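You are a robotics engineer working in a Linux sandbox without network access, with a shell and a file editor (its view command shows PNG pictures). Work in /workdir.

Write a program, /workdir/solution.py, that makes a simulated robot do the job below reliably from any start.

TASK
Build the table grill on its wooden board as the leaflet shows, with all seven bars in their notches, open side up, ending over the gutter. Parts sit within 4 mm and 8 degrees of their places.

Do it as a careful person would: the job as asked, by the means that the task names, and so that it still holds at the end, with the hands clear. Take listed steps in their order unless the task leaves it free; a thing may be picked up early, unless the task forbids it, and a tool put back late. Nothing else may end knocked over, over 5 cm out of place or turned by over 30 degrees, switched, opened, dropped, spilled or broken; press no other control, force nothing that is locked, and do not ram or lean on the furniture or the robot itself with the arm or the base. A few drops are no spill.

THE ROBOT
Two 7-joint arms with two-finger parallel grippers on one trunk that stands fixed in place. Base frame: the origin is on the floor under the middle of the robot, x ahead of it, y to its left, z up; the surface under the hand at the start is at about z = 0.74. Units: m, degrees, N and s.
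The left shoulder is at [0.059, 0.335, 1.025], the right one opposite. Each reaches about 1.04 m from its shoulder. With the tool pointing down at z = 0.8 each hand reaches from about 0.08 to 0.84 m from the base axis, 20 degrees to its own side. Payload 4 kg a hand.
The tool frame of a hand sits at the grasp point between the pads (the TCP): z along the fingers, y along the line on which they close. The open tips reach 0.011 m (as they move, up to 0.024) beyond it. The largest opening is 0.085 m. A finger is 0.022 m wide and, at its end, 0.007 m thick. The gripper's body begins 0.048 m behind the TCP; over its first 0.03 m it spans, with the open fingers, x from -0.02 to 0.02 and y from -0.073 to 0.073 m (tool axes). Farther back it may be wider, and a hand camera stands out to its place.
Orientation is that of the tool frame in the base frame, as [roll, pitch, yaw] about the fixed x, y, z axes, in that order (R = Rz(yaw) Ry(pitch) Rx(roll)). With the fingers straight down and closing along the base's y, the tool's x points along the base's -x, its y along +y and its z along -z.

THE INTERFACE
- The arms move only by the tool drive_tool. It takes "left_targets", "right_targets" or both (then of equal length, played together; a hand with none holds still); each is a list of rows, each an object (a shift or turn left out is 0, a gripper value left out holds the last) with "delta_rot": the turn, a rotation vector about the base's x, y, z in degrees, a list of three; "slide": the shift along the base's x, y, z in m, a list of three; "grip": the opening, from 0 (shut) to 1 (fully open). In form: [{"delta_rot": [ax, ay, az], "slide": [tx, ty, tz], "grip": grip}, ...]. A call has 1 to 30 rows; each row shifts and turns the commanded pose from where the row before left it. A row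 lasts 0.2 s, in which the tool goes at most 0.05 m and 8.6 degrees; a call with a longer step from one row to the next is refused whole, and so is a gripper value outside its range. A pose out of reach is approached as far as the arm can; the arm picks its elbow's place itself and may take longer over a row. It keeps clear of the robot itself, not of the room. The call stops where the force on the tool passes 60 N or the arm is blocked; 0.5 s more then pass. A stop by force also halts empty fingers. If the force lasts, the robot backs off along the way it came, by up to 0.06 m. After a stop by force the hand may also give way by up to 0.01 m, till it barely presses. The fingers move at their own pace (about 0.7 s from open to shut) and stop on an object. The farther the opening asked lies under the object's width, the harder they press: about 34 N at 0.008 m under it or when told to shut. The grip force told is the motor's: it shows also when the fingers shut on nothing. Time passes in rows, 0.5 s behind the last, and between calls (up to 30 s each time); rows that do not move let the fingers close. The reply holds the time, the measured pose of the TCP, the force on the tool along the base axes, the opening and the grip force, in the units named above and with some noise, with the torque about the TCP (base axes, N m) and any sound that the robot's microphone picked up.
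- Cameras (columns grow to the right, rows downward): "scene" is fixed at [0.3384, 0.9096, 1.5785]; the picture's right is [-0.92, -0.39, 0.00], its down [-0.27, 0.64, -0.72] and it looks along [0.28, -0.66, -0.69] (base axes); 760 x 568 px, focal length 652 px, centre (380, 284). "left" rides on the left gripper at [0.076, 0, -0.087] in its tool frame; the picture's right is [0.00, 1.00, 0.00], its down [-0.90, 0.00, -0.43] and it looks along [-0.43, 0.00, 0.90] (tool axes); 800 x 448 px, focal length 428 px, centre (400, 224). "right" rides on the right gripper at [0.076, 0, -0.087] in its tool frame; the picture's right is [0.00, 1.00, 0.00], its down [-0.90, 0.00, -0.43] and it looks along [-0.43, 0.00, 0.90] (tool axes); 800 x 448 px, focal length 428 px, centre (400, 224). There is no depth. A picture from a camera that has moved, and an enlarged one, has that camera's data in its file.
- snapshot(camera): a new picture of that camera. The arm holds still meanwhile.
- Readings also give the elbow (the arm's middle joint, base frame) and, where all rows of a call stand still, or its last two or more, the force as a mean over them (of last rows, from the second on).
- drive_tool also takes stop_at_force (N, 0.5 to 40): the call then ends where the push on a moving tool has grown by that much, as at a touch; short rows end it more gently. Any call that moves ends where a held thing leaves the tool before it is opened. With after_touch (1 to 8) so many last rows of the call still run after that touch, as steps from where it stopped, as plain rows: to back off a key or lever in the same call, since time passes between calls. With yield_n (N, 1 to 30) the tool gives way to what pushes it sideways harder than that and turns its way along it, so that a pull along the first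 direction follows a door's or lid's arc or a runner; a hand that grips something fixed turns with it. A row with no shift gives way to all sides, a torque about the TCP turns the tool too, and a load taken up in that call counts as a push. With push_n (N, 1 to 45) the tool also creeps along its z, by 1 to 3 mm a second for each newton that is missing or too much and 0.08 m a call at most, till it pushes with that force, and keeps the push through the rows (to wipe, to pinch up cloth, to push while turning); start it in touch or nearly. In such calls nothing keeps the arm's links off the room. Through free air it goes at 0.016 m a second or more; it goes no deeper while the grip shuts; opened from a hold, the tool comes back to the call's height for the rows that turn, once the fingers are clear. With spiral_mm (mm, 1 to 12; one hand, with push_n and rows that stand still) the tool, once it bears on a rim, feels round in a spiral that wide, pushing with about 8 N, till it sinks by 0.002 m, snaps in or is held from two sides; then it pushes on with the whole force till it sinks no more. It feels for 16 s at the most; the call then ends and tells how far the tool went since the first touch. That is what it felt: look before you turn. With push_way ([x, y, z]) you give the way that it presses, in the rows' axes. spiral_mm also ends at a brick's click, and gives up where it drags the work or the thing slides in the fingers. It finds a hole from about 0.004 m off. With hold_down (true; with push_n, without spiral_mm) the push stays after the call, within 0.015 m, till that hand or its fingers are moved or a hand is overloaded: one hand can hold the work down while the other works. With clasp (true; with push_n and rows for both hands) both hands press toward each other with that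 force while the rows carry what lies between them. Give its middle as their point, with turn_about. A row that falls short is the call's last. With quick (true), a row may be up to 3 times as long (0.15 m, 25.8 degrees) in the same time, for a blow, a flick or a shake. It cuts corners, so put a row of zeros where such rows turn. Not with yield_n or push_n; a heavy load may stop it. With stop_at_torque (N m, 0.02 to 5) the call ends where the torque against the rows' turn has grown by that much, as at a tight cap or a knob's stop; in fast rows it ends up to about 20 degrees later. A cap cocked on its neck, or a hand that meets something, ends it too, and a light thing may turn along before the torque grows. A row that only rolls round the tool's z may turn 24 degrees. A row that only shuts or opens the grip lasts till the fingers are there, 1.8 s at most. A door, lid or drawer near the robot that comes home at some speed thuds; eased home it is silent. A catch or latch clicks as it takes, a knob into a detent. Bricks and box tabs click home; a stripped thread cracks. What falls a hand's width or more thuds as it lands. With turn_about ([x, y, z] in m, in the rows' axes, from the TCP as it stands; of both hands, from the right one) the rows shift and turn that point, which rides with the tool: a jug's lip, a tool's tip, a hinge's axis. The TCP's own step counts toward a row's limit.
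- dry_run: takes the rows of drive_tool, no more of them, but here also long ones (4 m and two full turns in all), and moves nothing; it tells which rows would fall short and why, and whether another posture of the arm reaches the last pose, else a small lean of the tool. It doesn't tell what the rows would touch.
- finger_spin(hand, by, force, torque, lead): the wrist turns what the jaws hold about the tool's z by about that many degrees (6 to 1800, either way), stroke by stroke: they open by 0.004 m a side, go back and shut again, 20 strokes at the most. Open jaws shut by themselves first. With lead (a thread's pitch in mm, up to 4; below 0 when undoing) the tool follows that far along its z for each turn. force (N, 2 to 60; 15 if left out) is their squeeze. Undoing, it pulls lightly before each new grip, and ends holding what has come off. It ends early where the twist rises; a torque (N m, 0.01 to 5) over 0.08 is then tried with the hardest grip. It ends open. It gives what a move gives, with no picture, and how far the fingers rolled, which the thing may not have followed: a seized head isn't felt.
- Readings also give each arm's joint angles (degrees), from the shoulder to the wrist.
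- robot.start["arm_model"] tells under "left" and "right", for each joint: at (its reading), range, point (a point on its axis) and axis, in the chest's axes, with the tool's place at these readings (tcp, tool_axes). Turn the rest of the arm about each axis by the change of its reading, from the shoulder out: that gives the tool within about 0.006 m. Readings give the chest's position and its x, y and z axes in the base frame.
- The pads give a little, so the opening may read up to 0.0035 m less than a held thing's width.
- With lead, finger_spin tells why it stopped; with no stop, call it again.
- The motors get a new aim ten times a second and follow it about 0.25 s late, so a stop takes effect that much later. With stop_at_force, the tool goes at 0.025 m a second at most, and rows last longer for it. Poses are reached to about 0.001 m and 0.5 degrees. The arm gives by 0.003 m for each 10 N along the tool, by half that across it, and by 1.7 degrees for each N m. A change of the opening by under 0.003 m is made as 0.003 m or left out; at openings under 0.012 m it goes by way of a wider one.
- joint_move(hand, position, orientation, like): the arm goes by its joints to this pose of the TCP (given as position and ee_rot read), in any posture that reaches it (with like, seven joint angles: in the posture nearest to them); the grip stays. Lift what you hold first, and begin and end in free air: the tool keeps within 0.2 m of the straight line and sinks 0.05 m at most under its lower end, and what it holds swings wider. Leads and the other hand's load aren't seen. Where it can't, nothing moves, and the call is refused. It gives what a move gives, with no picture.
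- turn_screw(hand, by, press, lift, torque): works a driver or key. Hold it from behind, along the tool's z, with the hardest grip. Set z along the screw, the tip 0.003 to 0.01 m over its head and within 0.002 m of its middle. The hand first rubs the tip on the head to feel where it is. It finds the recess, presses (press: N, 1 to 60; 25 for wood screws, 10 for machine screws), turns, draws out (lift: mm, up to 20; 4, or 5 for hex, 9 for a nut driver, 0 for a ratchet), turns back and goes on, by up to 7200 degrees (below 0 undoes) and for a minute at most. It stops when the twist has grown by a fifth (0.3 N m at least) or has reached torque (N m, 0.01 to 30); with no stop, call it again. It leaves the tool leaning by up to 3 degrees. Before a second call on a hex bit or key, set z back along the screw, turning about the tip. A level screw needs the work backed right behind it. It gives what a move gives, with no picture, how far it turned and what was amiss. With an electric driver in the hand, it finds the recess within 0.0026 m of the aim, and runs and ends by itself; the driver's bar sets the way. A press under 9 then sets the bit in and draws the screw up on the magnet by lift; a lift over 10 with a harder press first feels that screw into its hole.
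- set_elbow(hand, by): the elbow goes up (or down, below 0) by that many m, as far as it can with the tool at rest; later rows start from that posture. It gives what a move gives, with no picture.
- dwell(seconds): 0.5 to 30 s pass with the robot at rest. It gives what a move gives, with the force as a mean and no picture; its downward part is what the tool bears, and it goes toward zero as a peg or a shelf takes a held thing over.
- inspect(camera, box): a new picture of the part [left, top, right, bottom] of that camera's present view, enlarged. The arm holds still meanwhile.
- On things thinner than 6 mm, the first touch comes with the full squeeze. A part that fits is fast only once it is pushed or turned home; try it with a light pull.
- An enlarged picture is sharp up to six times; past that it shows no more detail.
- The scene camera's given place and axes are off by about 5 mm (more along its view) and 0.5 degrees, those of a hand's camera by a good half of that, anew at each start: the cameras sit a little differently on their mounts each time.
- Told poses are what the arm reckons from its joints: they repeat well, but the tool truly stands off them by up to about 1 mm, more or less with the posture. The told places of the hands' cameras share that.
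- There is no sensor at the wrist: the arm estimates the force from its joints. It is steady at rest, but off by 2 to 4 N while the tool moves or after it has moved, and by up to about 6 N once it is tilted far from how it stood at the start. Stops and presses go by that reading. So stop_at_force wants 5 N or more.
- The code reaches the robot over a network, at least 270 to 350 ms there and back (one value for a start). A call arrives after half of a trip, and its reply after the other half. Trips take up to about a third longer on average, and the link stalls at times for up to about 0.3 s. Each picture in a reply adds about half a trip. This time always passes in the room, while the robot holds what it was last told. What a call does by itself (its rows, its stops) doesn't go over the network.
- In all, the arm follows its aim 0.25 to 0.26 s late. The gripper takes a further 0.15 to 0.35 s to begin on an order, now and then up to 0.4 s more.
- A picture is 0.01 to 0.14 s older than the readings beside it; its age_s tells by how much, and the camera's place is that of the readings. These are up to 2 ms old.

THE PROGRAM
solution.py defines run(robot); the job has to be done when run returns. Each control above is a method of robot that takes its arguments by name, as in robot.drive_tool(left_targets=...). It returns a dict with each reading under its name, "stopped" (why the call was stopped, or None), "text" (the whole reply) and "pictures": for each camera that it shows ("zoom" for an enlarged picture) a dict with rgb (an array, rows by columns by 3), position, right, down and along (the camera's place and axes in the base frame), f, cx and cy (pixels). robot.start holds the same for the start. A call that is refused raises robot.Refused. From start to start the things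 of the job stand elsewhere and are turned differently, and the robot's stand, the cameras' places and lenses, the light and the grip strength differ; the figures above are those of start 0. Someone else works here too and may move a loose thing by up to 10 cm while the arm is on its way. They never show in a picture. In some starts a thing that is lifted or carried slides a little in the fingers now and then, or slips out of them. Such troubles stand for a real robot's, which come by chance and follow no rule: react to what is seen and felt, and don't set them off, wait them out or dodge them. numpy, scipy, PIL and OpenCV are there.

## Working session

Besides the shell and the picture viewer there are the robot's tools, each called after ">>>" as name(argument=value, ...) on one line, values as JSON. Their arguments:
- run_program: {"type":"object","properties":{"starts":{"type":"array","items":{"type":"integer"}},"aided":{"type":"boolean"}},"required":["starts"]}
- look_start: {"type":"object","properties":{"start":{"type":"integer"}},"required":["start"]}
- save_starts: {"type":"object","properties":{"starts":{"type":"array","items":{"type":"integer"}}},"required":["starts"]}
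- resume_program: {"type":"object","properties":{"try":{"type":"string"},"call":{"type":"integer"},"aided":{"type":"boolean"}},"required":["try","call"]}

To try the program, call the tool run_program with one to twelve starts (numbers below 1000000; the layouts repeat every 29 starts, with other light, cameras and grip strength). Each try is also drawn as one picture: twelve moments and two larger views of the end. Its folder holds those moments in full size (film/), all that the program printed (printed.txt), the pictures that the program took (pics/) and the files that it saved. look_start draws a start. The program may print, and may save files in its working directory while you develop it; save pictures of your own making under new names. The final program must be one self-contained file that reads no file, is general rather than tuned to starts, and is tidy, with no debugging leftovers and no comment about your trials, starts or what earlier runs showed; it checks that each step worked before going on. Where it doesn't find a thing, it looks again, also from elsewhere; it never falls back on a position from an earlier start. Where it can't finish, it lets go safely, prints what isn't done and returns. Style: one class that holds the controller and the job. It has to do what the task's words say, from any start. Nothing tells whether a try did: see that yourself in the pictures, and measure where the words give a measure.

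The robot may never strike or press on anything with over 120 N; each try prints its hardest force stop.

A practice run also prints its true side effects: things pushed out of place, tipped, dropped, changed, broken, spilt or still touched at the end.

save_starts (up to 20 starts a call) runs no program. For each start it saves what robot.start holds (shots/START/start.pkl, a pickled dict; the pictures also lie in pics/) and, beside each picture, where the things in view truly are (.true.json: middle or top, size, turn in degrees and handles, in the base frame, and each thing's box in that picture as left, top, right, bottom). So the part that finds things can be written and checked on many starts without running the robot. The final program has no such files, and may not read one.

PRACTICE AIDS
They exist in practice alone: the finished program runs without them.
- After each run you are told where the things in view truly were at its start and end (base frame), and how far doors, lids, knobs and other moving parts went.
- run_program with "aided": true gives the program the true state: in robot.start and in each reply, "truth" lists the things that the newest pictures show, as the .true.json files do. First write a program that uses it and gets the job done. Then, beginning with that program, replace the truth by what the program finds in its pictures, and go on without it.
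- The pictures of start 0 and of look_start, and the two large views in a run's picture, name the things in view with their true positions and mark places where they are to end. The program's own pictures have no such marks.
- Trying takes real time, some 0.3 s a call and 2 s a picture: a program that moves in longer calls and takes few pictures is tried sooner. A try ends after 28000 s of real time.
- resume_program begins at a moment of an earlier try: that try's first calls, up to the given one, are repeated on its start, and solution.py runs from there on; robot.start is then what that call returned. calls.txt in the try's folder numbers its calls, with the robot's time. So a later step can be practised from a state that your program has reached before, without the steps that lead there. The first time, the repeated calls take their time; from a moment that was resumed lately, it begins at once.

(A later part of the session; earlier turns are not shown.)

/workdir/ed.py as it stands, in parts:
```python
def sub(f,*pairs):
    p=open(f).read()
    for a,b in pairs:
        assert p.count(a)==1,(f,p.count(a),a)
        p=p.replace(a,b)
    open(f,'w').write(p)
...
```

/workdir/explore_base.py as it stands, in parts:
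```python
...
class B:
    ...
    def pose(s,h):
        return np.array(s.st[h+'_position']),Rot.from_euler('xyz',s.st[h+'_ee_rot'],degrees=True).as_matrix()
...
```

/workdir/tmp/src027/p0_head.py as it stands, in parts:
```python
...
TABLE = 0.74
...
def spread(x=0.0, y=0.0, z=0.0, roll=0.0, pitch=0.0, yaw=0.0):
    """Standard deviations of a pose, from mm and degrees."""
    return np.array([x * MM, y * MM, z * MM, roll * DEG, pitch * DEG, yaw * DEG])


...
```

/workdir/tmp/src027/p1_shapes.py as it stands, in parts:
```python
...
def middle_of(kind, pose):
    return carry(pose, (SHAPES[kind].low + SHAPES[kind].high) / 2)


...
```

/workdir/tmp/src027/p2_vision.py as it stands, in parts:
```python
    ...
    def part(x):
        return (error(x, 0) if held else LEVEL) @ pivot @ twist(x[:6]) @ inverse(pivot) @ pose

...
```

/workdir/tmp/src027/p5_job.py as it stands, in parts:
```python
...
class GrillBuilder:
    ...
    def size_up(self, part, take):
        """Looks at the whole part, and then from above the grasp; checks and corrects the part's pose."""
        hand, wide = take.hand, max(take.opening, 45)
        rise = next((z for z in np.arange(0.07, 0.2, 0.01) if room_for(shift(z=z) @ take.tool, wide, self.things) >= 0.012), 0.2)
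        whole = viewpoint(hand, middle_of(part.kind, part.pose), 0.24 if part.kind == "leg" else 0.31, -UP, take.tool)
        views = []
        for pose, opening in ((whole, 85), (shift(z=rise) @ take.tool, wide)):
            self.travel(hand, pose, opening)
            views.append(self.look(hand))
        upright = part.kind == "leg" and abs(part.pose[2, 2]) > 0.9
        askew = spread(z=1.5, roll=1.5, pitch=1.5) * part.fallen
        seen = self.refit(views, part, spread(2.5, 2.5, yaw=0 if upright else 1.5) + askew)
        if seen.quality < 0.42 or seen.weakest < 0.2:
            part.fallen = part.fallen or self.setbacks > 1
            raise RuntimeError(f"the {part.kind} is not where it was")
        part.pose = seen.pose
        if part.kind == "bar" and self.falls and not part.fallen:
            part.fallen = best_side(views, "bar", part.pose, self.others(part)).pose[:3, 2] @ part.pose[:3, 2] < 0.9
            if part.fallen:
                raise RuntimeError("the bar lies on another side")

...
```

```bash
cd /workdir && sed -n 340,480p src/p5_job.py; echo ......; sed -n 537,672p src/p5_job.py
```

```text
        What is left of the hand's error comes as skew; that of an earlier gauge near by may be given.
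        """
        views = [self.look(hand), self.watch(OTHER[hand])]
        known = LEVEL if skew is None else skew
        views[0].eye = inverse(known) @ views[0].eye
        bases = outlines(thing for thing in self.grill() if thing.kind in ("board", "pan") and thing is not part)
        seen = fit_on_grill(views, bases, SHAPES[part.kind], inverse(known) @ part.pose if held else part.pose, sigmas,
                            pivot, outlines(self.others(part)), held, skew is None)
        if seen.base_quality < 0.3:
            raise RuntimeError("the grill is not where it was")
        back = known @ inverse(seen.error)
        level = frame(carry(back, pivot[:3, 3]) * (1, 1, 0)) @ turn("z", heading(back)) @ frame(-pivot[:3, 3] * (1, 1, 0))
        for thing in self.grill():
            thing.pose = level @ thing.pose
        seen.pose, seen.skew = level @ seen.pose, back @ inverse(level)
        return seen

    def loose(self, kind=None):
        return [thing for thing in self.things if thing.kind in STEPS and thing.seat is None and kind in (None, thing.kind)]

    def free_seats(self, kind):
        """The free seats for this kind in the order of filling; for the legs the farthest one first."""
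        seats = set(range(STEPS[kind])) - {thing.seat for thing in self.things if thing.kind == kind}
        return sorted(seats, key=lambda seat: -np.linalg.norm(self.seat_pose(kind, seat)[:2, 3]) if kind == "leg" else seat)

    def sits(self, part, seat, slack):
        """Whether a part is down in this seat, with none of its ends off by more than the slack (m).

        The gutter may lie anywhere between its stops.
        """
        ends, offset = ENDS[part.kind], inverse(self.seat_pose(part.kind, seat)) @ part.pose
        gaps = min((carry(offset, ends) - carry(symmetry, ends) for symmetry in SYMMETRIES[part.kind]), key=np.linalg.norm)
        gaps[:, 0] *= 0.6 if part.kind == "gutter" else 1
        return max(np.linalg.norm(gaps[:, :2], axis=1).max(), 0.8 * np.abs(gaps[:, 2]).max(), 1.3 * gaps[:, 2].mean()) < slack

    def take_as_seated(self, part, seat):
        """Counts a part to the grill. The fire pan keeps the play with which it stands on its legs."""
        pose = self.seat_pose(part.kind, seat)
        if part.kind == "pan":
            offset = inverse(pose) @ part.pose
            pose = pose @ shift(*offset[:2, 3]) @ turn("z", heading(offset))
        part.pose, part.seat, part.fallen = pose, seat, False

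    def check_seat(self, hand, part, seat, lengthwise, skew=None):
        """Sees that a part lies in its seat; else it counts as fallen. Gives the fit."""
        part.pose, part.seat, part.fallen = self.seat_pose(part.kind, seat), None, True
        seen = self.gauge(hand, part, [spread(lengthwise, 1.5, 1, 1, 1, 1)], part.pose, False, skew)
        part.pose = seen.pose
        if seen.quality < 0.38 or not self.sits(part, seat, 0.0033):
            raise RuntimeError(f"the {part.kind} does not lie in its seat")
        self.take_as_seated(part, seat)
        return seen

    def check_bars(self):
        """Looks at all the bars once more, from above."""
        middle = self.seat_pose("bar", 3)[:3, 3]
        hand = HANDS[int(middle[1] < 0)]
        self.park(OTHER[hand])
        for part in sorted((thing for thing in self.things if thing.kind == "bar"), key=lambda bar: bar.seat):
            if part.seat % 4 == 0:
                self.travel(hand, viewpoint(hand, self.seat_pose("bar", part.seat + 1)[:3, 3], 0.27, -UP, self.tool(hand)), 85)
            if self.check_seat(hand, part, part.seat, 5).weakest < 0.18:
                part.seat, part.fallen = None, True
                raise RuntimeError("a bar does not end over the gutter")

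    def ways_to_seat(self, kind, pose, things):
        leans = (0, -6, 6) if kind == "rail" else (0,)
        places = [(abs(lean) / 5, pose @ shift(z=0.012) @ turn("x", lean) @ shift(z=-0.012)) for lean in leans]
        return [ways_to_put(hand, kind, places, things) for hand in HANDS]

    def plan_fetch(self, part, puts, later, bound, most_roll=EASY_ROLL):
        """The easiest way to lay a part on a free spot from which, with the later things built, it goes to its seat."""
        things, best = self.others(part), None
        takes = [ways_to_take(hand, part, things, 0.7 * self.setbacks, most_roll) for hand in HANDS]
        for spot in itertools.islice(free_spots(part, things + later, self.area), 16):
            there = thing_at(part.kind, spot)
            onward = plan_move(there, [ways_to_take(hand, there, things + later) for hand in HANDS], puts, things + later, bound)
            plan = onward and plan_move(part, takes, [ways_to_put(hand, part.kind, [(0, spot)], things) for hand in HANDS],
                                        things, bound - onward.cost)
            if plan:
                best, bound, plan.seat = plan, plan.cost + onward.cost, None
                if onward.cost < 3:
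                    break
        return best

    def plan_ahead(self):
        """A way to fetch a part that would be hard to get at once the fire pan stands on its legs."""
        pan = thing_at("pan", self.seat_pose("pan", 0))
        later = [pan, thing_at("gutter", pan.pose @ SEATS["gutter"][0])]
        for part in self.loose("gutter") + self.loose("ember") + self.loose("bar"):
            if part.fetched or gap(SOLIDS[part.kind], part.pose, SOLIDS["board"], self.one("board").pose, 0.2) >= 0.2:
                continue
            part.fetched, built = True, later[:2 if part.kind == "bar" else 1]
            things = self.others(part, self.one("pan"))
            puts = self.ways_to_seat(part.kind, pan.pose @ SEATS[part.kind][STEPS[part.kind] // 2], built)
            hemmed = plan_move(part, [ways_to_take(hand, part, things + built) for hand in HANDS], puts, things + built, 20)
            if not hemmed or hemmed.cost > 3:
                plan = self.plan_fetch(part, puts, built, hemmed.cost - 1 if hemmed else 20)
                if plan:
                    return plan
        return None

    def choose(self, kind):
        """How to go on with a part of this kind: which one, with which hands and grasps, to its seat or nearer to it."""
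        plan = self.plan_ahead() if kind == "pan" else None
        if plan:
            return plan
        seat = self.free_seats(kind)[0]
        pose = self.seat_pose(kind, seat)
        parts = sorted(self.loose(kind), key=lambda thing: np.linalg.norm((thing.pose - pose)[:2, 3]))
        parts = [part for part in parts if part.fallen and any(
            gap(SOLIDS[kind], part.pose, SOLIDS[thing.kind], thing.pose) < 0.005 for thing in self.grill())] or parts
        ways = [(part, self.ways_to_seat(kind, pose, self.others(part))) for part in parts]
        for part, puts in ways:
            if not plan or plan.cost > 3:
                takes = [ways_to_take(hand, part, self.others(part), 0.7 * self.setbacks) for hand in HANDS]
                plan = plan_move(part, takes, puts, self.others(part), plan.cost if plan else 20) or plan
        if plan:
            plan.seat, plan.symmetry = seat, inverse(pose) @ plan.put.pose
        for part, puts in ways:
            if not plan or plan.seat is not None and plan.cost > 7:
                plan = self.plan_fetch(part, puts, [], plan.cost - 2 if plan else 25) or plan
        for part, puts in ways:
            plan = plan or self.plan_fetch(part, puts, [], 40, STEEP_ROLL)
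        if not plan:
            raise RuntimeError(f"no {kind} can be found and reached")
        return plan

    # ------------------------------------------------------------ handling a part

    def check_hold(self, hold=None):
        hold = hold or self.hold
        if not max(hold.width - 4, 1.3) < self.opening(hold.hand) < hold.width + 3:
            raise RuntimeError(f"the {self.hold.part.kind} is not between the fingers")

    def bring(self, pose):
        """Carries the held part to this pose."""
        self.travel(self.hold.hand, pose @ inverse(self.hold.held), hold=self.hold)
        self.check_hold()

......
    def receive(self, put):
        """Closes the other hand on the held part, with the grasp that it needs."""
        hold, hand = self.hold, put.hand
        part, tool = hold.part, self.tool(hold.hand)
        part.pose = tool @ hold.held
        self.travel(hand, part.pose @ inverse(put.held) @ shift(z=-0.08), max(put.width + 24, 45))
        seen = fit_pose([self.look(hand), self.look(hold.hand)], SHAPES[part.kind], part.pose, spread(3, 2, 3, 2, 4, 1.5),
                        pivot=tool @ shift(z=0.015))
        if seen.quality < 0.35:
            raise RuntimeError(f"the {part.kind} has shifted in the fingers")
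        goal = seen.pose @ inverse(put.held)
        self.move(hand, goal @ shift(z=-0.04), opening=put.width + 24)
        if self.move(hand, goal, 0.005, stop_at_force=8):
            raise RuntimeError(f"the hand met something on its way to the {part.kind}")
        self.settle(hand, goal)
        self.grip(hand, 0)
        self.check_hold(put)
        self.hold = SimpleNamespace(**vars(put), part=part, origin=None)

    def hand_over(self, meeting, put):
        self.bring(meeting)
        try:
            self.receive(put)
        finally:
            idle = OTHER[self.hold.hand] if self.hold else put.hand
            self.grip(idle, min(self.opening(idle) + 14, 85))
            self.move(idle, self.tool(idle) @ shift(z=-0.07), 0.01)
            self.park(idle)

    def spot_for(self, hold):
        """A pose on the table at which the held part can be left."""
        part, things = hold.part, self.others(hold.part)
        part.pose = frame(self.tool(hold.hand)[:3, 3], DOWN) @ hold.held
        for spot in itertools.islice(free_spots(part, things, self.area), 60):
            tools = spot @ SYMMETRIES[part.kind] @ inverse(hold.held)
            for tool in tools[strain(hold.hand, tools) < 2]:
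                if room_for(tool, hold.width + 12, things) > 0.005 and lowest(gripper_shape(round(hold.width)), tool) > TABLE:
                    return tool @ hold.held
        raise RuntimeError(f"there is no room for the {part.kind}")

    def back_off(self):
        """Sets down a part that is still held, and takes both hands up."""
        hold = self.hold
        if hold:
            opening = max(hold.opening, self.opening(hold.hand) + 6)
            if hold.origin is not None and self.off(hold.hand, hold.origin @ inverse(hold.held)) < 5:
                self.let_go(opening)
            else:
                hold.width = self.opening(hold.hand)
                self.set_down(self.spot_for(hold) if hold.origin is None or hold.part.fallen else hold.origin, opening)
        for hand in HANDS:
            if self.tool(hand)[2, 3] < TABLE + 0.22:
                self.move(hand, within_reach(hand, shift(z=0.06) @ self.tool(hand)), 0.01)

    def measure(self, plan, sigma, fresh=False):
        """Measures the held part; gives the tool's pose that would put it in its seat."""
        hold, part, tool = self.hold, plan.part, self.tool(self.hold.hand)
        self.check_hold()
        part.pose = tool @ hold.held
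        seen = self.gauge(hold.hand, part, [sigma, spread(5, 0.4, 5, 1.5, 8, 1)], tool @ shift(z=0.015), True,
                          None if fresh else self.skew)
        if seen.quality < 0.2:
            raise RuntimeError(f"the {part.kind} has shifted in the fingers")
        hold.held, part.pose, self.skew = inverse(tool) @ seen.skew @ seen.pose, seen.pose, seen.skew
        return seen.skew @ self.seat_pose(part.kind, plan.seat) @ plan.symmetry @ inverse(hold.held)

    def place(self, plan):
        hand, part = self.hold.hand, plan.part
        seat = self.seat_pose(part.kind, plan.seat)
        aside = shift(*seat[:3, 1] * (-0.003 if part.kind == "gutter" else 0))
        self.bring(shift(z=0.05) @ aside @ seat @ plan.symmetry)
        for nudge in np.array(((0, 0), (0, 0), (1, 0), (-1, 0), (0, 1), (0, -1))) * PLAY[part.kind] * MM:
            goal = aside @ self.measure(plan, spread(1.2, 0.4, 1, 1.5, 1.5, 0.7), True)
            if self.move(hand, shift(z=ENTRY[part.kind] + 0.003) @ goal, 0.005, stop_at_force=10):
                raise RuntimeError(f"the {part.kind} met something on its way to the seat")
            goal = shift(*seat[:3, :2] @ nudge) @ self.measure(plan, spread(0.7, 0.3, 0.5, 1, 0.7, 0.5))
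            self.settle(hand, shift(z=self.tool(hand)[2, 3] - goal[2, 3]) @ goal)
            self.stroke(hand, goal[2, 3] - 0.003, 0.002, stop_at_force=7)
            goal = self.measure(plan, spread(0.7, 0.3, 0.7, 1, 1.8, 0.5))
            if self.sits(part, plan.seat, 0.0032):
                break
            self.stroke(hand, goal[2, 3] + 0.05, 0.01)
        else:
            raise RuntimeError(f"the {part.kind} does not go into its seat")
        self.let_go(plan.put.opening)
        self.check_seat(hand, part, plan.seat, 1.5, self.skew)

    def carry_out(self, plan):
        self.pick(plan.part, plan.take)
        if plan.meeting is not None:
            self.hand_over(plan.meeting, plan.put)
        if plan.seat is None:
            self.set_down(plan.put.pose, plan.put.opening)
            plan.part.pose, plan.part.fallen = plan.put.pose, False
        else:
            self.place(plan)

    def to_do(self):
        """The parts that are not in their seats yet, in the leaflet's order."""
        seated = [thing.kind for thing in self.grill()]
        return [kind for kind, count in STEPS.items() for _ in range(count - seated.count(kind))]

    def finish(self):
        """Lets go of whatever is still held, takes the hands aside and tells what is left to do."""
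        with suppress(RuntimeError, self.robot.Refused):
            self.back_off()
        with suppress(RuntimeError, self.robot.Refused):
            if self.hold:
                self.stroke(self.hold.hand, TABLE, 0.005, stop_at_force=7)
                self.let_go(self.opening(self.hold.hand) + 12)
        for hand in HANDS if self.things else ():
            with suppress(RuntimeError, self.robot.Refused):
                self.park(hand)
        if self.to_do():
            print("not done:", ", ".join(self.to_do()))

    def run(self):
        least = len(self.to_do())
        while self.setbacks < MOST_SETBACKS:
            try:
                self.back_off()
                self.survey()
                while self.to_do():
                    self.carry_out(self.choose(self.to_do()[0]))
                    if len(self.to_do()) < least:
                        least, self.setbacks = len(self.to_do()), 0
                if self.setbacks < 3:
                    self.check_bars()
                break
            except (RuntimeError, self.robot.Refused):
                self.setbacks += 1
        self.finish()


def run(robot):
    GrillBuilder(robot).run()
```

```bash
cd /workdir; ls runs/027_start52 | head -30; ls runs/027_start52/u*.pkl runs/022_start89/u*.pkl runs/023_start92/u*.pkl 2>/dev/null | head -30; grep -n "size_up" -B2 -A22 tmp/debug.py | head -80; grep -ln "u%03d\|/u{" tmp/*.py
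```

```text
c0021.pkl
c0077.pkl
c0126.pkl
c0168.pkl
c0213.pkl
c0267.pkl
c0324.pkl
c0398.pkl
c0442.pkl
c0488.pkl
c0544.pkl
c0726.pkl
c0784.pkl
c0839.pkl
c0887.pkl
c0941.pkl
c0985.pkl
c1042.pkl
c1094.pkl
c1141.pkl
c1186.pkl
c1247.pkl
calls.txt
f001_0.jpg
f001_1.jpg
f002_0.jpg
f002_1.jpg
f003_0.jpg
f003_1.jpg
f004_0.jpg
tmp/e2.py
```

```bash
cd /workdir && sed -n 95,242p src/p2_vision.py
```

```text
    pixels = project(view, points)
    steps = np.eye(len(x))[free] * 1e-4
    slopes = np.stack([project(view, carry(place(x + step), shape.points[index])) - pixels for step in steps], -1) / 1e-4
    bins = np.round(np.arctan2(normals[:, 1], normals[:, 0]) / np.pi * BINS).astype(int) % BINS
    scale = view.f * MM / points[:, 2]
    noise = np.hypot(0.5, 0.15 * scale)
    shared = np.bincount(shape.edges[index], weights)[shape.edges[index]] * (0.1 + 0.06 * scale ** 2)
    return SimpleNamespace(view=view, pixels=pixels, normals=normals, slopes=slopes, bins=bins, scale=scale, noise=noise,
                           weights=weights, trust=weights / (4 * noise ** 2 + shared),
                           across=np.einsum("ij,ijk->ik", normals, slopes))


def visible_lines(terms, x, free):
    return [edges for edges in (linearise(term, x, free) for term in terms) if len(edges.weights) >= 8]


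def votes(lines):
    """Each edge point's share in fixing each of the parameters."""
    pull = np.concatenate([(edges.across * (edges.weights / edges.scale)[:, None]) ** 2 for edges in lines]) + 1e-15
    return np.split(pull / pull.sum(0), np.cumsum([len(edges.weights) for edges in lines])[:-1])


def edge_match(edges, pixels, pick=slice(None), blur=0.0):
    """How well (0 to 1) each of the picked edge points meets a picture's edge, were it at these pixels."""
    width, height = edges.view.size
    spots = np.rint(pixels).astype(np.int32)
    flat = (edges.bins[pick] * height + spots[..., 1].clip(0, height - 1)) * width + spots[..., 0].clip(0, width - 1)
    return nearness(max(blur, 1.1, 0.35 * edges.scale.mean()), 0.4)[edges.view.distances.ravel()[flat]]


def coarse_search(lines, offset, sigma):
    """The step of the parameters that brings most edge points onto edges, by ever narrower random trials."""
    shares = [np.cumsum(share.mean(1)) for share in votes(lines)]
    picks = [np.searchsorted(share, np.arange(0.5, 400 * share[-1]) / 400) for share in shares]
    motions = np.concatenate([edges.slopes * sigma / edges.scale[:, None, None] for edges in lines])
    sway = np.sqrt((motions ** 2).sum(1).mean(0))
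    width = np.linalg.norm(sway)
    steps = np.vstack([np.zeros(len(sigma)), RANDOM.normal(size=(1500, len(sigma))) * sigma - offset])
    while True:
        width *= 0.55
        score = -0.004 * (((steps + offset) / sigma) ** 2).sum(1)
        for edges, pick in zip(lines, picks):
            moved = edges.pixels[pick] + (steps @ edges.slopes[pick].reshape(-1, len(sigma)).T).reshape(len(steps), len(pick), 2)
            score += edge_match(edges, moved, pick, 0.4 * width * edges.scale.mean()).sum(1) / 400
        best = steps[np.argsort(-score)[:40]]
        if width <= 0.7:
            return best[0]
        jump = np.minimum(0.5 * width / (sway + 1e-9), 0.6) * sigma
        noise = RANDOM.normal(size=(600, len(sigma))) * (RANDOM.random((600, len(sigma))) < 0.6)
        steps = np.vstack([best, np.repeat(best, 15, 0) + noise * jump])


def edge_offsets(edges):
    """For each edge point the distances (pixels) to the edges across it, and how clear each of them is."""
    view = edges.view
    reach = np.arange(-7, 7.1, 0.5)
    line = edges.pixels[:, None] + reach[:, None] * edges.normals[:, None]
    along = edges.normals[:, None, ::-1] * (1, -1)
    gx, gy = (sum(sample(image, line + k * along) for k in (-1.5, 0, 1.5)) / 3 for image in (view.gx, view.gy))
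    nx, ny = edges.normals[:, 0, None, None], edges.normals[:, 1, None, None]
    across, lengthwise = (np.sqrt((part ** 2).mean(2)) for part in (gx * nx + gy * ny, gx * ny - gy * nx))
    before, here, after = across[:, :-2], across[:, 1:-1], across[:, 2:]
    peak = (here > before) & (here >= after) & (here > 2 * lengthwise[:, 1:-1])
    strength = (here / sample(view.faint, line[:, 1:-1])) ** 2
    offsets = reach[1:-1] + np.where(peak, 0.25 * (before - after) / np.minimum(before - 2 * here + after, -1e-9), 0)
    return offsets, peak * strength / (strength + 3)


def fit(terms, sigma, search=True, start=None):
    """The parameters (about 0, with these standard deviations) at which the shapes fit their pictures best.

    A term is (view, shape, function from the parameters to the shape's pose in the camera's frame, blockers).
    """
    free = np.flatnonzero(sigma)
    x, prior = np.zeros(len(sigma)) if start is None else start.copy(), sigma[free]
    for stage in ("coarse", "coarse", "fine", "fine")[0 if search else 2:]:
        lines = visible_lines(terms, x, free)
        if not lines:
            break
        if stage == "coarse":
            x[free] += coarse_search(lines, x[free], prior)
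            continue
        offsets, clear = map(np.concatenate, zip(*map(edge_offsets, lines)))
        slopes, noise, trust = map(np.concatenate, zip(*((edges.across, edges.noise, edges.trust) for edges in lines)))
        step = np.zeros(len(free))
        for slack in (2.0, 1.6, 1.3, 1.0, 1.0, 1.0):
            gaps = offsets - (slopes @ step)[:, None]
            belief = clear * np.exp(-0.5 * (gaps / (slack * noise[:, None])) ** 2)
            belief *= (trust / (belief.sum(1) + 0.15))[:, None]
            system = slopes.T * belief.sum(1) @ slopes + np.diag(prior ** -2)
            step = np.linalg.solve(system, slopes.T @ (belief * offsets).sum(1) - x[free] / prior ** 2)
        x[free] += step
    return x


def rate(terms, x, sigma):
    """The share of the terms' edges that meet edges of the pictures, and that share for the worst held parameter."""
    lines = visible_lines(terms, x, np.flatnonzero(sigma))
    if not lines:
        return 0.0, 0.0
    shares = sum(edge_match(edges, edges.pixels) @ share for edges, share in zip(lines, votes(lines)))
    return shares.mean(), shares.min()


def fit_pose(views, shape, pose, sigma, blockers=(), pivot=None, search=True):
    """Fits a shape's pose; sigma holds along and about the axes of the frame pivot (else the shape's own)."""
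    pivot = pose if pivot is None else pivot
    rest = inverse(pivot) @ pose
    terms = [(view, shape, lambda x, seen=inverse(view.eye) @ pivot: seen @ twist(x) @ rest, blockers)
             for view in views]
    x = fit(terms, sigma, search)
    quality, weakest = rate(terms, x, sigma)
    return SimpleNamespace(pose=pivot @ twist(x) @ rest, quality=quality, weakest=weakest)


def fit_on_grill(views, bases, shape, pose, sigmas, pivot, blockers, held, fresh):
    """Fits a part together with the errors of a near and a far view, which the grill's bases reveal.

    A held part rides with the first view, whose error is nearly known unless it is fresh. Of the ever wider
    sigmas, a wider one counts only if it fits clearly better. Gives the part's pose and the first view's error.
    """
    centres = [frame(pivot[:3, 3]), views[1].eye]

    def error(x, k):
        return centres[k] @ twist(x[6 + 6 * k:12 + 6 * k]) @ inverse(centres[k])

    def part(x):
        return (error(x, 0) if held else LEVEL) @ pivot @ twist(x[:6]) @ inverse(pivot) @ pose

    def seen(x, k):
        return inverse(error(x, k) @ views[k].eye)

    errors = np.r_[np.zeros(6), spread(1.3, 1.3, 0.8, 0.25, 0.25, 0.3) * (1 if fresh else 0.3),
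                   spread(1.5, 1.5, 1.5, 0.35, 0.35, 0.35), 1.5 * MM]
    near, far = (errors * (np.arange(19) // 6 == k) for k in (1, 2))
    grill = [[(view, base, lambda x, k=k, place=place: seen(x, k) @ place,
               [(shape, pose)] + [other for other in blockers if other[1] is not place]) for base, place in bases]
             for k, view in enumerate(views)]
    own = [(view, shape, lambda x, k=k: shift(z=k * x[18]) @ seen(x, k) @ part(x), blockers) for k, view in enumerate(views)]
    start, best = fit(grill[0] + own[1:] * held, near, fresh, fit(grill[1], far)), None
    sigmas = [np.r_[sigma, np.zeros(13)] for sigma in sigmas]
    for sigma in sigmas:
        x = fit(grill[0] + grill[1] + own, sigma + errors, False, fit(own, sigma, True, start))
        quality, weakest = rate(own, x, sigmas[0])
        if best is None or quality > best.quality + 0.2:
            best = SimpleNamespace(pose=part(x), quality=quality, weakest=weakest, error=error(x, 0),
                                   base_quality=rate(grill[1], x, far)[0])
    return best
```

```bash
cd /workdir && sed -n 170,304p src/p3_find.py
```

```text
    while queue:
        queue.sort(key=lambda entry: -entry[0])
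        rank, fitted, kind, pose, score = queue.pop()
        if sum(thing.kind == kind for thing in found) == wanted[kind] or -rank < 0.07:
            continue
        if overlaps(kind, pose, known + found, 0 if fitted else 1.3):
            continue
        if fitted:
            found.append(thing_at(kind, pose, -rank))
        else:
            result = fit_pose(views, SHAPES[kind], pose, spread(3, 3, yaw=2), outlines(known + found), frame(pose[:3, 3]))
            queue.append((-score * ramp(result.quality, 0.2, 0.55), 1, kind, result.pose, score))
    return found


# ---------------------------------------------------------------- finding a part that has fallen

SLOPES = (0, -3, 3, -6, 6, -10, 10, -15, 15, -21, 21, -28, 28, -36, 36)
FOOTPRINTS = dict(leg=[(LEVEL, 4, 4), (LYING, 44, 4)], pan=[(LEVEL, 240, 150)], ember=[(LEVEL, 160, 74)],
                  gutter=[(LEVEL, 212, 16)], rail=[(ON_SIDE, 240, 24), (LEVEL, 230, 2)], bar=[(LEVEL, 152, 4)])


def relief(things, xs=GRID_X, ys=GRID_Y):
    """How high the things reach over each cell of a grid."""
    heights = np.full((len(xs), len(ys)), TABLE, np.float32)
    pieces = [carry(thing.pose, piece) for thing in things for piece in SOLIDS[thing.kind].pieces]
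    for corners in sorted(pieces, key=lambda corners: corners[:, 2].max()):
        cells = (corners[:, 1::-1] - (ys[0], xs[0])) / CELL
        cv2.fillConvexPoly(heights, cv2.convexHull(np.rint(cells).astype(np.int32)), corners[:, 2].max())
    return heights


def discount(view, things):
    """Gives the view clues in which the edges of these things count for nothing."""
    known = np.ones(view.distances.shape, np.uint8)
    for k, (shape, pose) in enumerate(outlines(things)):
        seen = inverse(view.eye) @ pose
        index, normals, _ = visible_edges(view, shape, seen, outlines(things[:k] + things[k + 1:]))
        columns, rows = np.rint(project(view, carry(seen, shape.points[index]))).astype(int).T
        for aside in (-1.3, 0, 1.3):
            known[np.rint(np.arctan2(normals[:, 1], normals[:, 0]) / np.pi * BINS + aside).astype(int) % BINS, rows, columns] = 0
    view.news = np.array([cv2.distanceTransform(image, cv2.DIST_L2, 3) > 4 for image in known])
    view.clues = clue_maps(view)
    view.clues[:BINS] *= view.news


def landing(heights, length, width, tilts):
    """For each cell, how high the middle of a plate (mm) comes to rest over it, and with which of the tilts."""
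    u, v = CELL * np.indices(heights.shape, np.float32)
    levels = []
    for tilt in tilts:
        plane = (-tilt[0, 2] / tilt[2, 2] * u - tilt[1, 2] / tilt[2, 2] * v).astype(np.float32)
        plate = np.ones([int(size * MM / CELL) | 1 for size in (length * tilt[0, 0], width * tilt[1, 1])], np.uint8)
        levels.append(cv2.dilate(heights - plane, plate) + plane)
    return np.min(levels, 0), np.argmin(levels, 0)


def perches(views, kind, things, around, reach):
    """The poses in which a part would lie on the things near this place and that the clues speak for, the best first."""
    shape = SHAPES[kind]
    half = int((reach + np.linalg.norm(shape.high - shape.low) / 2 + 0.03) / CELL)
    xs, ys = (middle + CELL * np.arange(-half, half + 1) for middle in around[:2])
    heights, layers = relief(things, xs, ys), [(view, view.clues, skyline(view, [])) for view in views]
    volume = np.array([clues_at(layers, z, xs, ys) for z in np.arange(TABLE, min(heights.max(), TABLE + 0.15) + 0.08, LAYER)])
    cells = np.argwhere(np.hypot(*np.indices(heights.shape) - half) * CELL < reach)
    strides, entries = np.array(volume.strides)[[2, 3, 0]], []
    for axes, length, width in FOOTPRINTS[kind]:
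        hull = carry(axes, shape.hull)
        rest = shift(y=-(hull[:, 1].min() + hull[:, 1].max()) / 2 * (kind != "pan"), z=-hull[:, 2].min()) @ axes
        points, angles, top = template(shape, rest)
        tilts = np.array([turn(axis, slope) for axis in "yx"[:1 + (width > 50)] for slope in SLOPES[:None if length > 10 else 1]])
        for yaw in yaws_for(kind, axes):
            spin = turn("z", yaw)
            turned = cv2.warpAffine(heights, cv2.getRotationMatrix2D((half, half), yaw, 1), heights.shape,
                                    flags=cv2.INTER_NEAREST | cv2.WARP_INVERSE_MAP, borderMode=cv2.BORDER_REPLICATE)
            level, tilt = (image[tuple(cells.T)] for image in landing(turned, length, width, tilts))
            spots = np.c_[np.rint((cells - half) @ spin[:2, :2].T) + half, (level - TABLE) / LAYER]
            channels = np.r_[np.rint((angles / np.pi + yaw / 180) * BINS) % BINS, [COLOURS[kind]] * len(top)]
            offsets = np.rint([carry(spin @ each, np.vstack([points, top])) / (CELL, CELL, LAYER) for each in tilts]) @ strides
            offsets = (offsets + channels * volume.strides[1]).astype(np.int32)
            clues = volume.take((np.rint(spots) @ strides).astype(np.int32)[:, None] + offsets[tilt], mode="clip")
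            scores = clues[:, :len(points)].mean(1) / 255 * (0.2 + clues[:, len(points):].mean(1) / 255)
            entries += [(scores[k], shift(xs[int(spots[k, 0])], ys[int(spots[k, 1])], level[k]) @ spin @ tilts[tilt[k]] @ rest)
                        for k in np.argsort(-scores)[:150]]
    seen = []
    for score, pose in sorted(entries, key=lambda entry: -entry[0]):
        if all(apart(kind, pose, other) > 0.007 for other in seen):
            seen.append(pose)
            yield pose


def apart(kind, pose, other):
    """About how far the part's outline at one pose lies from that at the other."""
    a, b = (carry(each, SHAPES[kind].hull) for each in (pose, other))
    return np.linalg.norm(a[:, None] - b, axis=-1).min(1).mean()


def evidence(views, shape, pose, blockers):
    """How much new edge the pictures show where the shape has edges, less how much they lack."""
    terms = [(view, shape, lambda x, seen=inverse(view.eye) @ pose: seen, blockers) for view in views]
    total = 0.0
    for edges in visible_lines(terms, np.zeros(1), [0]):
        match = edge_match(edges, edges.pixels) - 0.35
        columns, rows = np.rint(edges.pixels).astype(int).T
        total += edges.weights @ np.where(edges.view.news[edges.bins, rows, columns], match, np.minimum(match, 0))
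    return total


def best_side(views, kind, pose, things, rolls=()):
    """The fit of a bar or gutter at this place with the roll that suits the pictures best; a near tie goes to the open side."""
    middle, centre = middle_of(kind, pose), frame(-middle_of(kind, LEVEL))
    if middle[2] < TABLE + 0.016 and abs(pose[2, 0]) < 0.03:
        pivot, sigma = frame(middle) @ turn("z", heading(pose)), spread(3, 3, 0.7, 1, 0.3, 2)
        poses = [shift(z=-middle[2]) @ pivot @ resting(kind, turn("x", roll) @ centre) for roll in rolls or BAR_ROLLS]
    else:
        pivot, sigma = frame(middle, pose[:3, :3]), spread(3, 3, 3, 8, 2, 2)
        poses = [pivot @ turn("x", roll) @ centre for roll in rolls or range(0, 360, 45)]
    fits = [fit_pose(views, SHAPES[kind], each, sigma, outlines(things), pivot) for each in poses]
    return max(fits, key=lambda seen: seen.quality + seen.weakest + 0.12 * (seen.pose[2, 2] > 0.98))


def find_fallen(views, kind, things, around, guesses, rolls):
    """The best fit of a part that lies any way up near this place, also on other things."""
    for view in views:
        discount(view, things)
    shape, blockers = SHAPES[kind], outlines(things)
    sigma = spread(3, 3, 3, *dict(leg=(5, 5, 0), pan=(2, 2, 2), ember=(3, 2, 2)).get(kind, (8, 2, 2)))
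    fits = [fit_pose(views, shape, pose, sigma, blockers, frame(middle_of(kind, pose), pose[:3, :3]))
            for pose in guesses + list(itertools.islice(perches(views, kind, things, around, 0.13), 12))]
    fits.sort(key=lambda seen: -evidence(views, shape, seen.pose, blockers))
    fits = [best_side(views, kind, seen.pose, things, rolls) if kind in ("bar", "gutter")
            else fit_pose(views, shape, seen.pose, sigma / 2, blockers) for seen in fits[:2]]
    for seen in fits:
        seen.evidence = evidence(views, shape, seen.pose, blockers)
    return max(fits, key=lambda seen: seen.evidence)
```

```bash
cd /workdir && cat tmp/drops2.py | head -60; cat tmp/steep.py | head -40; cat build.sh; grep -n "fit#\|gutter" runs/027_start52/log.txt | sed -n 1,400p | grep -n "fit#3[5-9]" | cut -c1-220
```

```text
import os; _rng = np.random.default_rng(int(time.time() * 1000) % 100000 + os.getpid())
_done = set(); _choose = GrillBuilder.choose
def _to(b, part, roll):
    things = b.others(part); there = thing_at(part.kind, shift(*part.pose[:2, 3]) @ resting(part.kind, turn('x', roll)))
    takes = [ways_to_take(h, part, things) for h in HANDS]; best = None
    for spot in itertools.islice(free_spots(there, things, b.area), 6):
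        best = plan_move(part, takes, [ways_to_put(h, part.kind, [(0, spot)], things) for h in HANDS], things, best.cost if best else 20) or best
    if not best: return print('no flip plan')
    best.seat = None; b.cpu = 0; _plan(b, best); b.carry_out(best); part.fallen = True; L('TEST FLIP', roll); print('%.0f' % b.state['clock'], 'FLIP', roll); raise Trouble('test')
def _choose2(b, kind):
    if kind == 'gutter' and kind not in _done:
        _done.add(kind); _to(b, b.one('gutter'), _rng.choice([90, -90, 90, -90, 180]))
    if kind == 'bar' and _rng.random() < 2: raise SystemExit
    return _choose(b, kind)
_place = GrillBuilder.place
def _place2(b, plan):
    key = (plan.part.kind, plan.seat)
    if key[0] == 'rail' and key not in _done:
        _done.add(key); h = b.hold.hand; things = b.others(plan.part)
        if key[1] == 0:
            b.hold.width = 4; spot = b.spot_for(b.hold); b.bring(shift(z=.04) @ spot @ turn('x', _rng.choice([-15, 15])))
        else:
            b.move(h, within_reach(h, shift(*_rng.normal(size=2) * .03, _rng.random() * .04 + .02) @ b.tool(h)))
        L('TEST DROP rail', F(b.tool(h) @ b.hold.held)); print('%.0f' % b.state['clock'], 'DROP rail'); b.grip(h, 9); b.grip(h, 18); b.grip(h, 0)
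    return _place(b, plan)
GrillBuilder.place = _place2; GrillBuilder.choose = _choose2
def TEST(b):
    with suppress(SystemExit): b.run()
_ways = ways_to_take; _force = [None]
def ways_to_take(hand, part, things, whim=0.0, most_roll=EASY_ROLL):
    if most_roll == EASY_ROLL or _force[0] is None: return _ways(hand, part, things, whim, most_roll)
    g = grasps_of(part.kind); keep = g.roll_costs
    g.roll_costs = np.where(np.abs(ROLLS) == _force[0], keep, np.inf)
    try: return _ways(hand, part, things, whim, most_roll)
    finally: g.roll_costs = keep
def TEST(b):
    b.survey()
    if b.one('gutter').pose[0, 3] > 0.93:
        GrillBuilder.survey = lambda b, first=[1], s=GrillBuilder.survey: first.pop() if first else s(b)
        return b.run()
    pan = b.seat_pose('pan', 0); bars = sorted(b.loose('bar'), key=lambda t: t.pose[1, 3])
    for kind, angle in (('bar', 35), ('bar', 35), ('bar', 35), ('bar', 42), ('bar', 42), ('ember', 35)):
        _force[0] = angle
        for part in sorted(b.loose(kind), key=lambda t: (t.fetched, t.pose[1, 3])):
            plan = b.plan_fetch(part, b.ways_to_seat(kind, pan @ SEATS[kind][0], []), [], 40, STEEP_ROLL)
            if plan: break
        if not plan: print(kind, angle, 'no plan'); continue
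        b.cpu = 0; _plan(b, plan); part.fetched = True
        try:
            b.carry_out(plan); b.size_up(part, plan.put)
            print(kind, angle, 'ok', F(inverse(plan.put.pose) @ part.pose), _true(kind, part.pose))
        except Trouble as e:
            print(kind, angle, 'FAILED', e); b.back_off(); b.survey()
#!/bin/bash
# build.sh [final | extra.py]
cd /workdir
if [ "$1" = final ]; then cat src/p*.py > solution.py
else cat src/p*.py | sed 's/quality=quality, weakest=weakest/quality=quality, weakest=weakest, step=x/; s/ error=error(x, 0),/ error=error(x, 0), far_error=error(x, 1),/' | cat - tmp/debug.py $1 > solution.py; fi
python3 -m py_compile solution.py && wc -l solution.py
38:298: 493.3   fit#35 gutter q 0.81 w 0.80 (-1.9 -0.4 0.0|0.0 0.0 -0.2) [618.1 269.6 740.0|0.0 0.0 179.8] TRUE(3 0 0 h0)
42:352: 563.6   fit#37 gutter q 0.86 w 0.76 (-5.2 -0.7 -1.5|-0.2 -1.3 -0.2) [615.8 267.2 738.5|-0.1 -1.2 -0.3] TRUE(5 1 2 h-4)
43:360: 580.0     fit#38 gutter held q 0.72 w 0.63 base 0.71 (1.2 -0.1 0.4|-1.0 -1.8 -0.3) TRUE(0 -5 3 h-3) own (-0.5 0.2 0.1|0.2 -0.1 0.0) far (-0.3 -0.3 -1.6|0.0 0.0 -0.1) -0.2 [601.8 56.9 878.9|-0.6 1.9 -92.7]
44:363: 584.5     fit#39 gutter held q 0.67 w 0.59 base 0.71 (0.3 0.1 0.1|-0.3 -0.2 0.1) TRUE(-1 -4 3 h0) own (0.1 -0.2 -0.1|-0.0 0.0 -0.0) far (-0.2 -0.3 -1.8|0.1 -0.0 -0.1) 0.1 [602.8 56.4 845.5|-0.4 0.5 -93.5]
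```

```bash
cd /workdir && cat > tmp/e13.py <<'E'
from ed import sub
sub('src/p3_find.py',
('''def best_side(views''', '''def lies_flat(kind, pose):
    """Whether a low part lies on the table from end to end."""
    return middle_of(kind, pose)[2] < TABLE + 0.016 and abs(pose[2, 0]) < 0.03


def best_side(views'''),
('''    if middle[2] < TABLE + 0.016 and abs(pose[2, 0]) < 0.03:
        pivot''', '''    if lies_flat(kind, pose):
        pivot'''))
sub('src/p5_job.py',
('''askew = spread(z=1.5, roll=1.5, pitch=1.5) * part.fallen''',
 '''askew = spread(z=1.5, roll=1.5, pitch=1.5) * (part.fallen and not lies_flat(part.kind, part.pose))'''))
E
PYTHONPATH=. python3 tmp/e13.py && sed -i 's/Trouble/RuntimeError/g' tmp/drops*.py tmp/steep.py && cat tmp/drops.py | head -40; ls tmp/drops*
```

```text
import os; _rng = np.random.default_rng(int(time.time() * 1000) % 100000 + os.getpid())
_drv = GrillBuilder.drive; _armed = [None]; _done = set()
CHANCE = dict(leg=.08, pan=.55, ember=.5, gutter=.55, rail=.45, bar=.08)
_place = GrillBuilder.place
def _place2(s, plan):
    key = (plan.part.kind, plan.seat)
    if key not in _done:
        _done.add(key)
        if _rng.random() < CHANCE[plan.part.kind]: _armed[0] = min(_rng.random() * 1.25, 1)
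    return _place(s, plan)
def _drive2(s, paths, opening=None, **o):
    if _armed[0] is not None and s.hold and len(paths.get(s.hold.hand, ())) > 3:
        h = s.hold.hand; path = paths[h]; k = max(int(_armed[0] * len(path)), 1); _armed[0] = None
        _drv(s, {h: path[:k]}); L('TEST DROP', s.hold.part.kind, F(s.tool(h) @ s.hold.held), k, len(path)); print('%.0f' % s.state['clock'], 'DROP', s.hold.part.kind, k, len(path))
        w = s.opening(h); _drv(s, {h: []}, w + 5); _drv(s, {h: []}, w + 14); return _drv(s, {h: []}, 0)
    return _drv(s, paths, opening, **o)
GrillBuilder.place = _place2; GrillBuilder.drive = _drive2
tmp/drops.py
tmp/drops2.py
```

```bash
cd /workdir && sed -e 's/^CHANCE = .*/CHANCE = dict(leg=0, pan=0, ember=.6, gutter=1, rail=.4, bar=.15)/' -e 's/min(_rng.random() \* 1.25, 1)/.12 + _rng.random() * .25/' tmp/drops.py > tmp/drops3.py && ./build.sh tmp/drops3.py
```

```text
1964 solution.py
```

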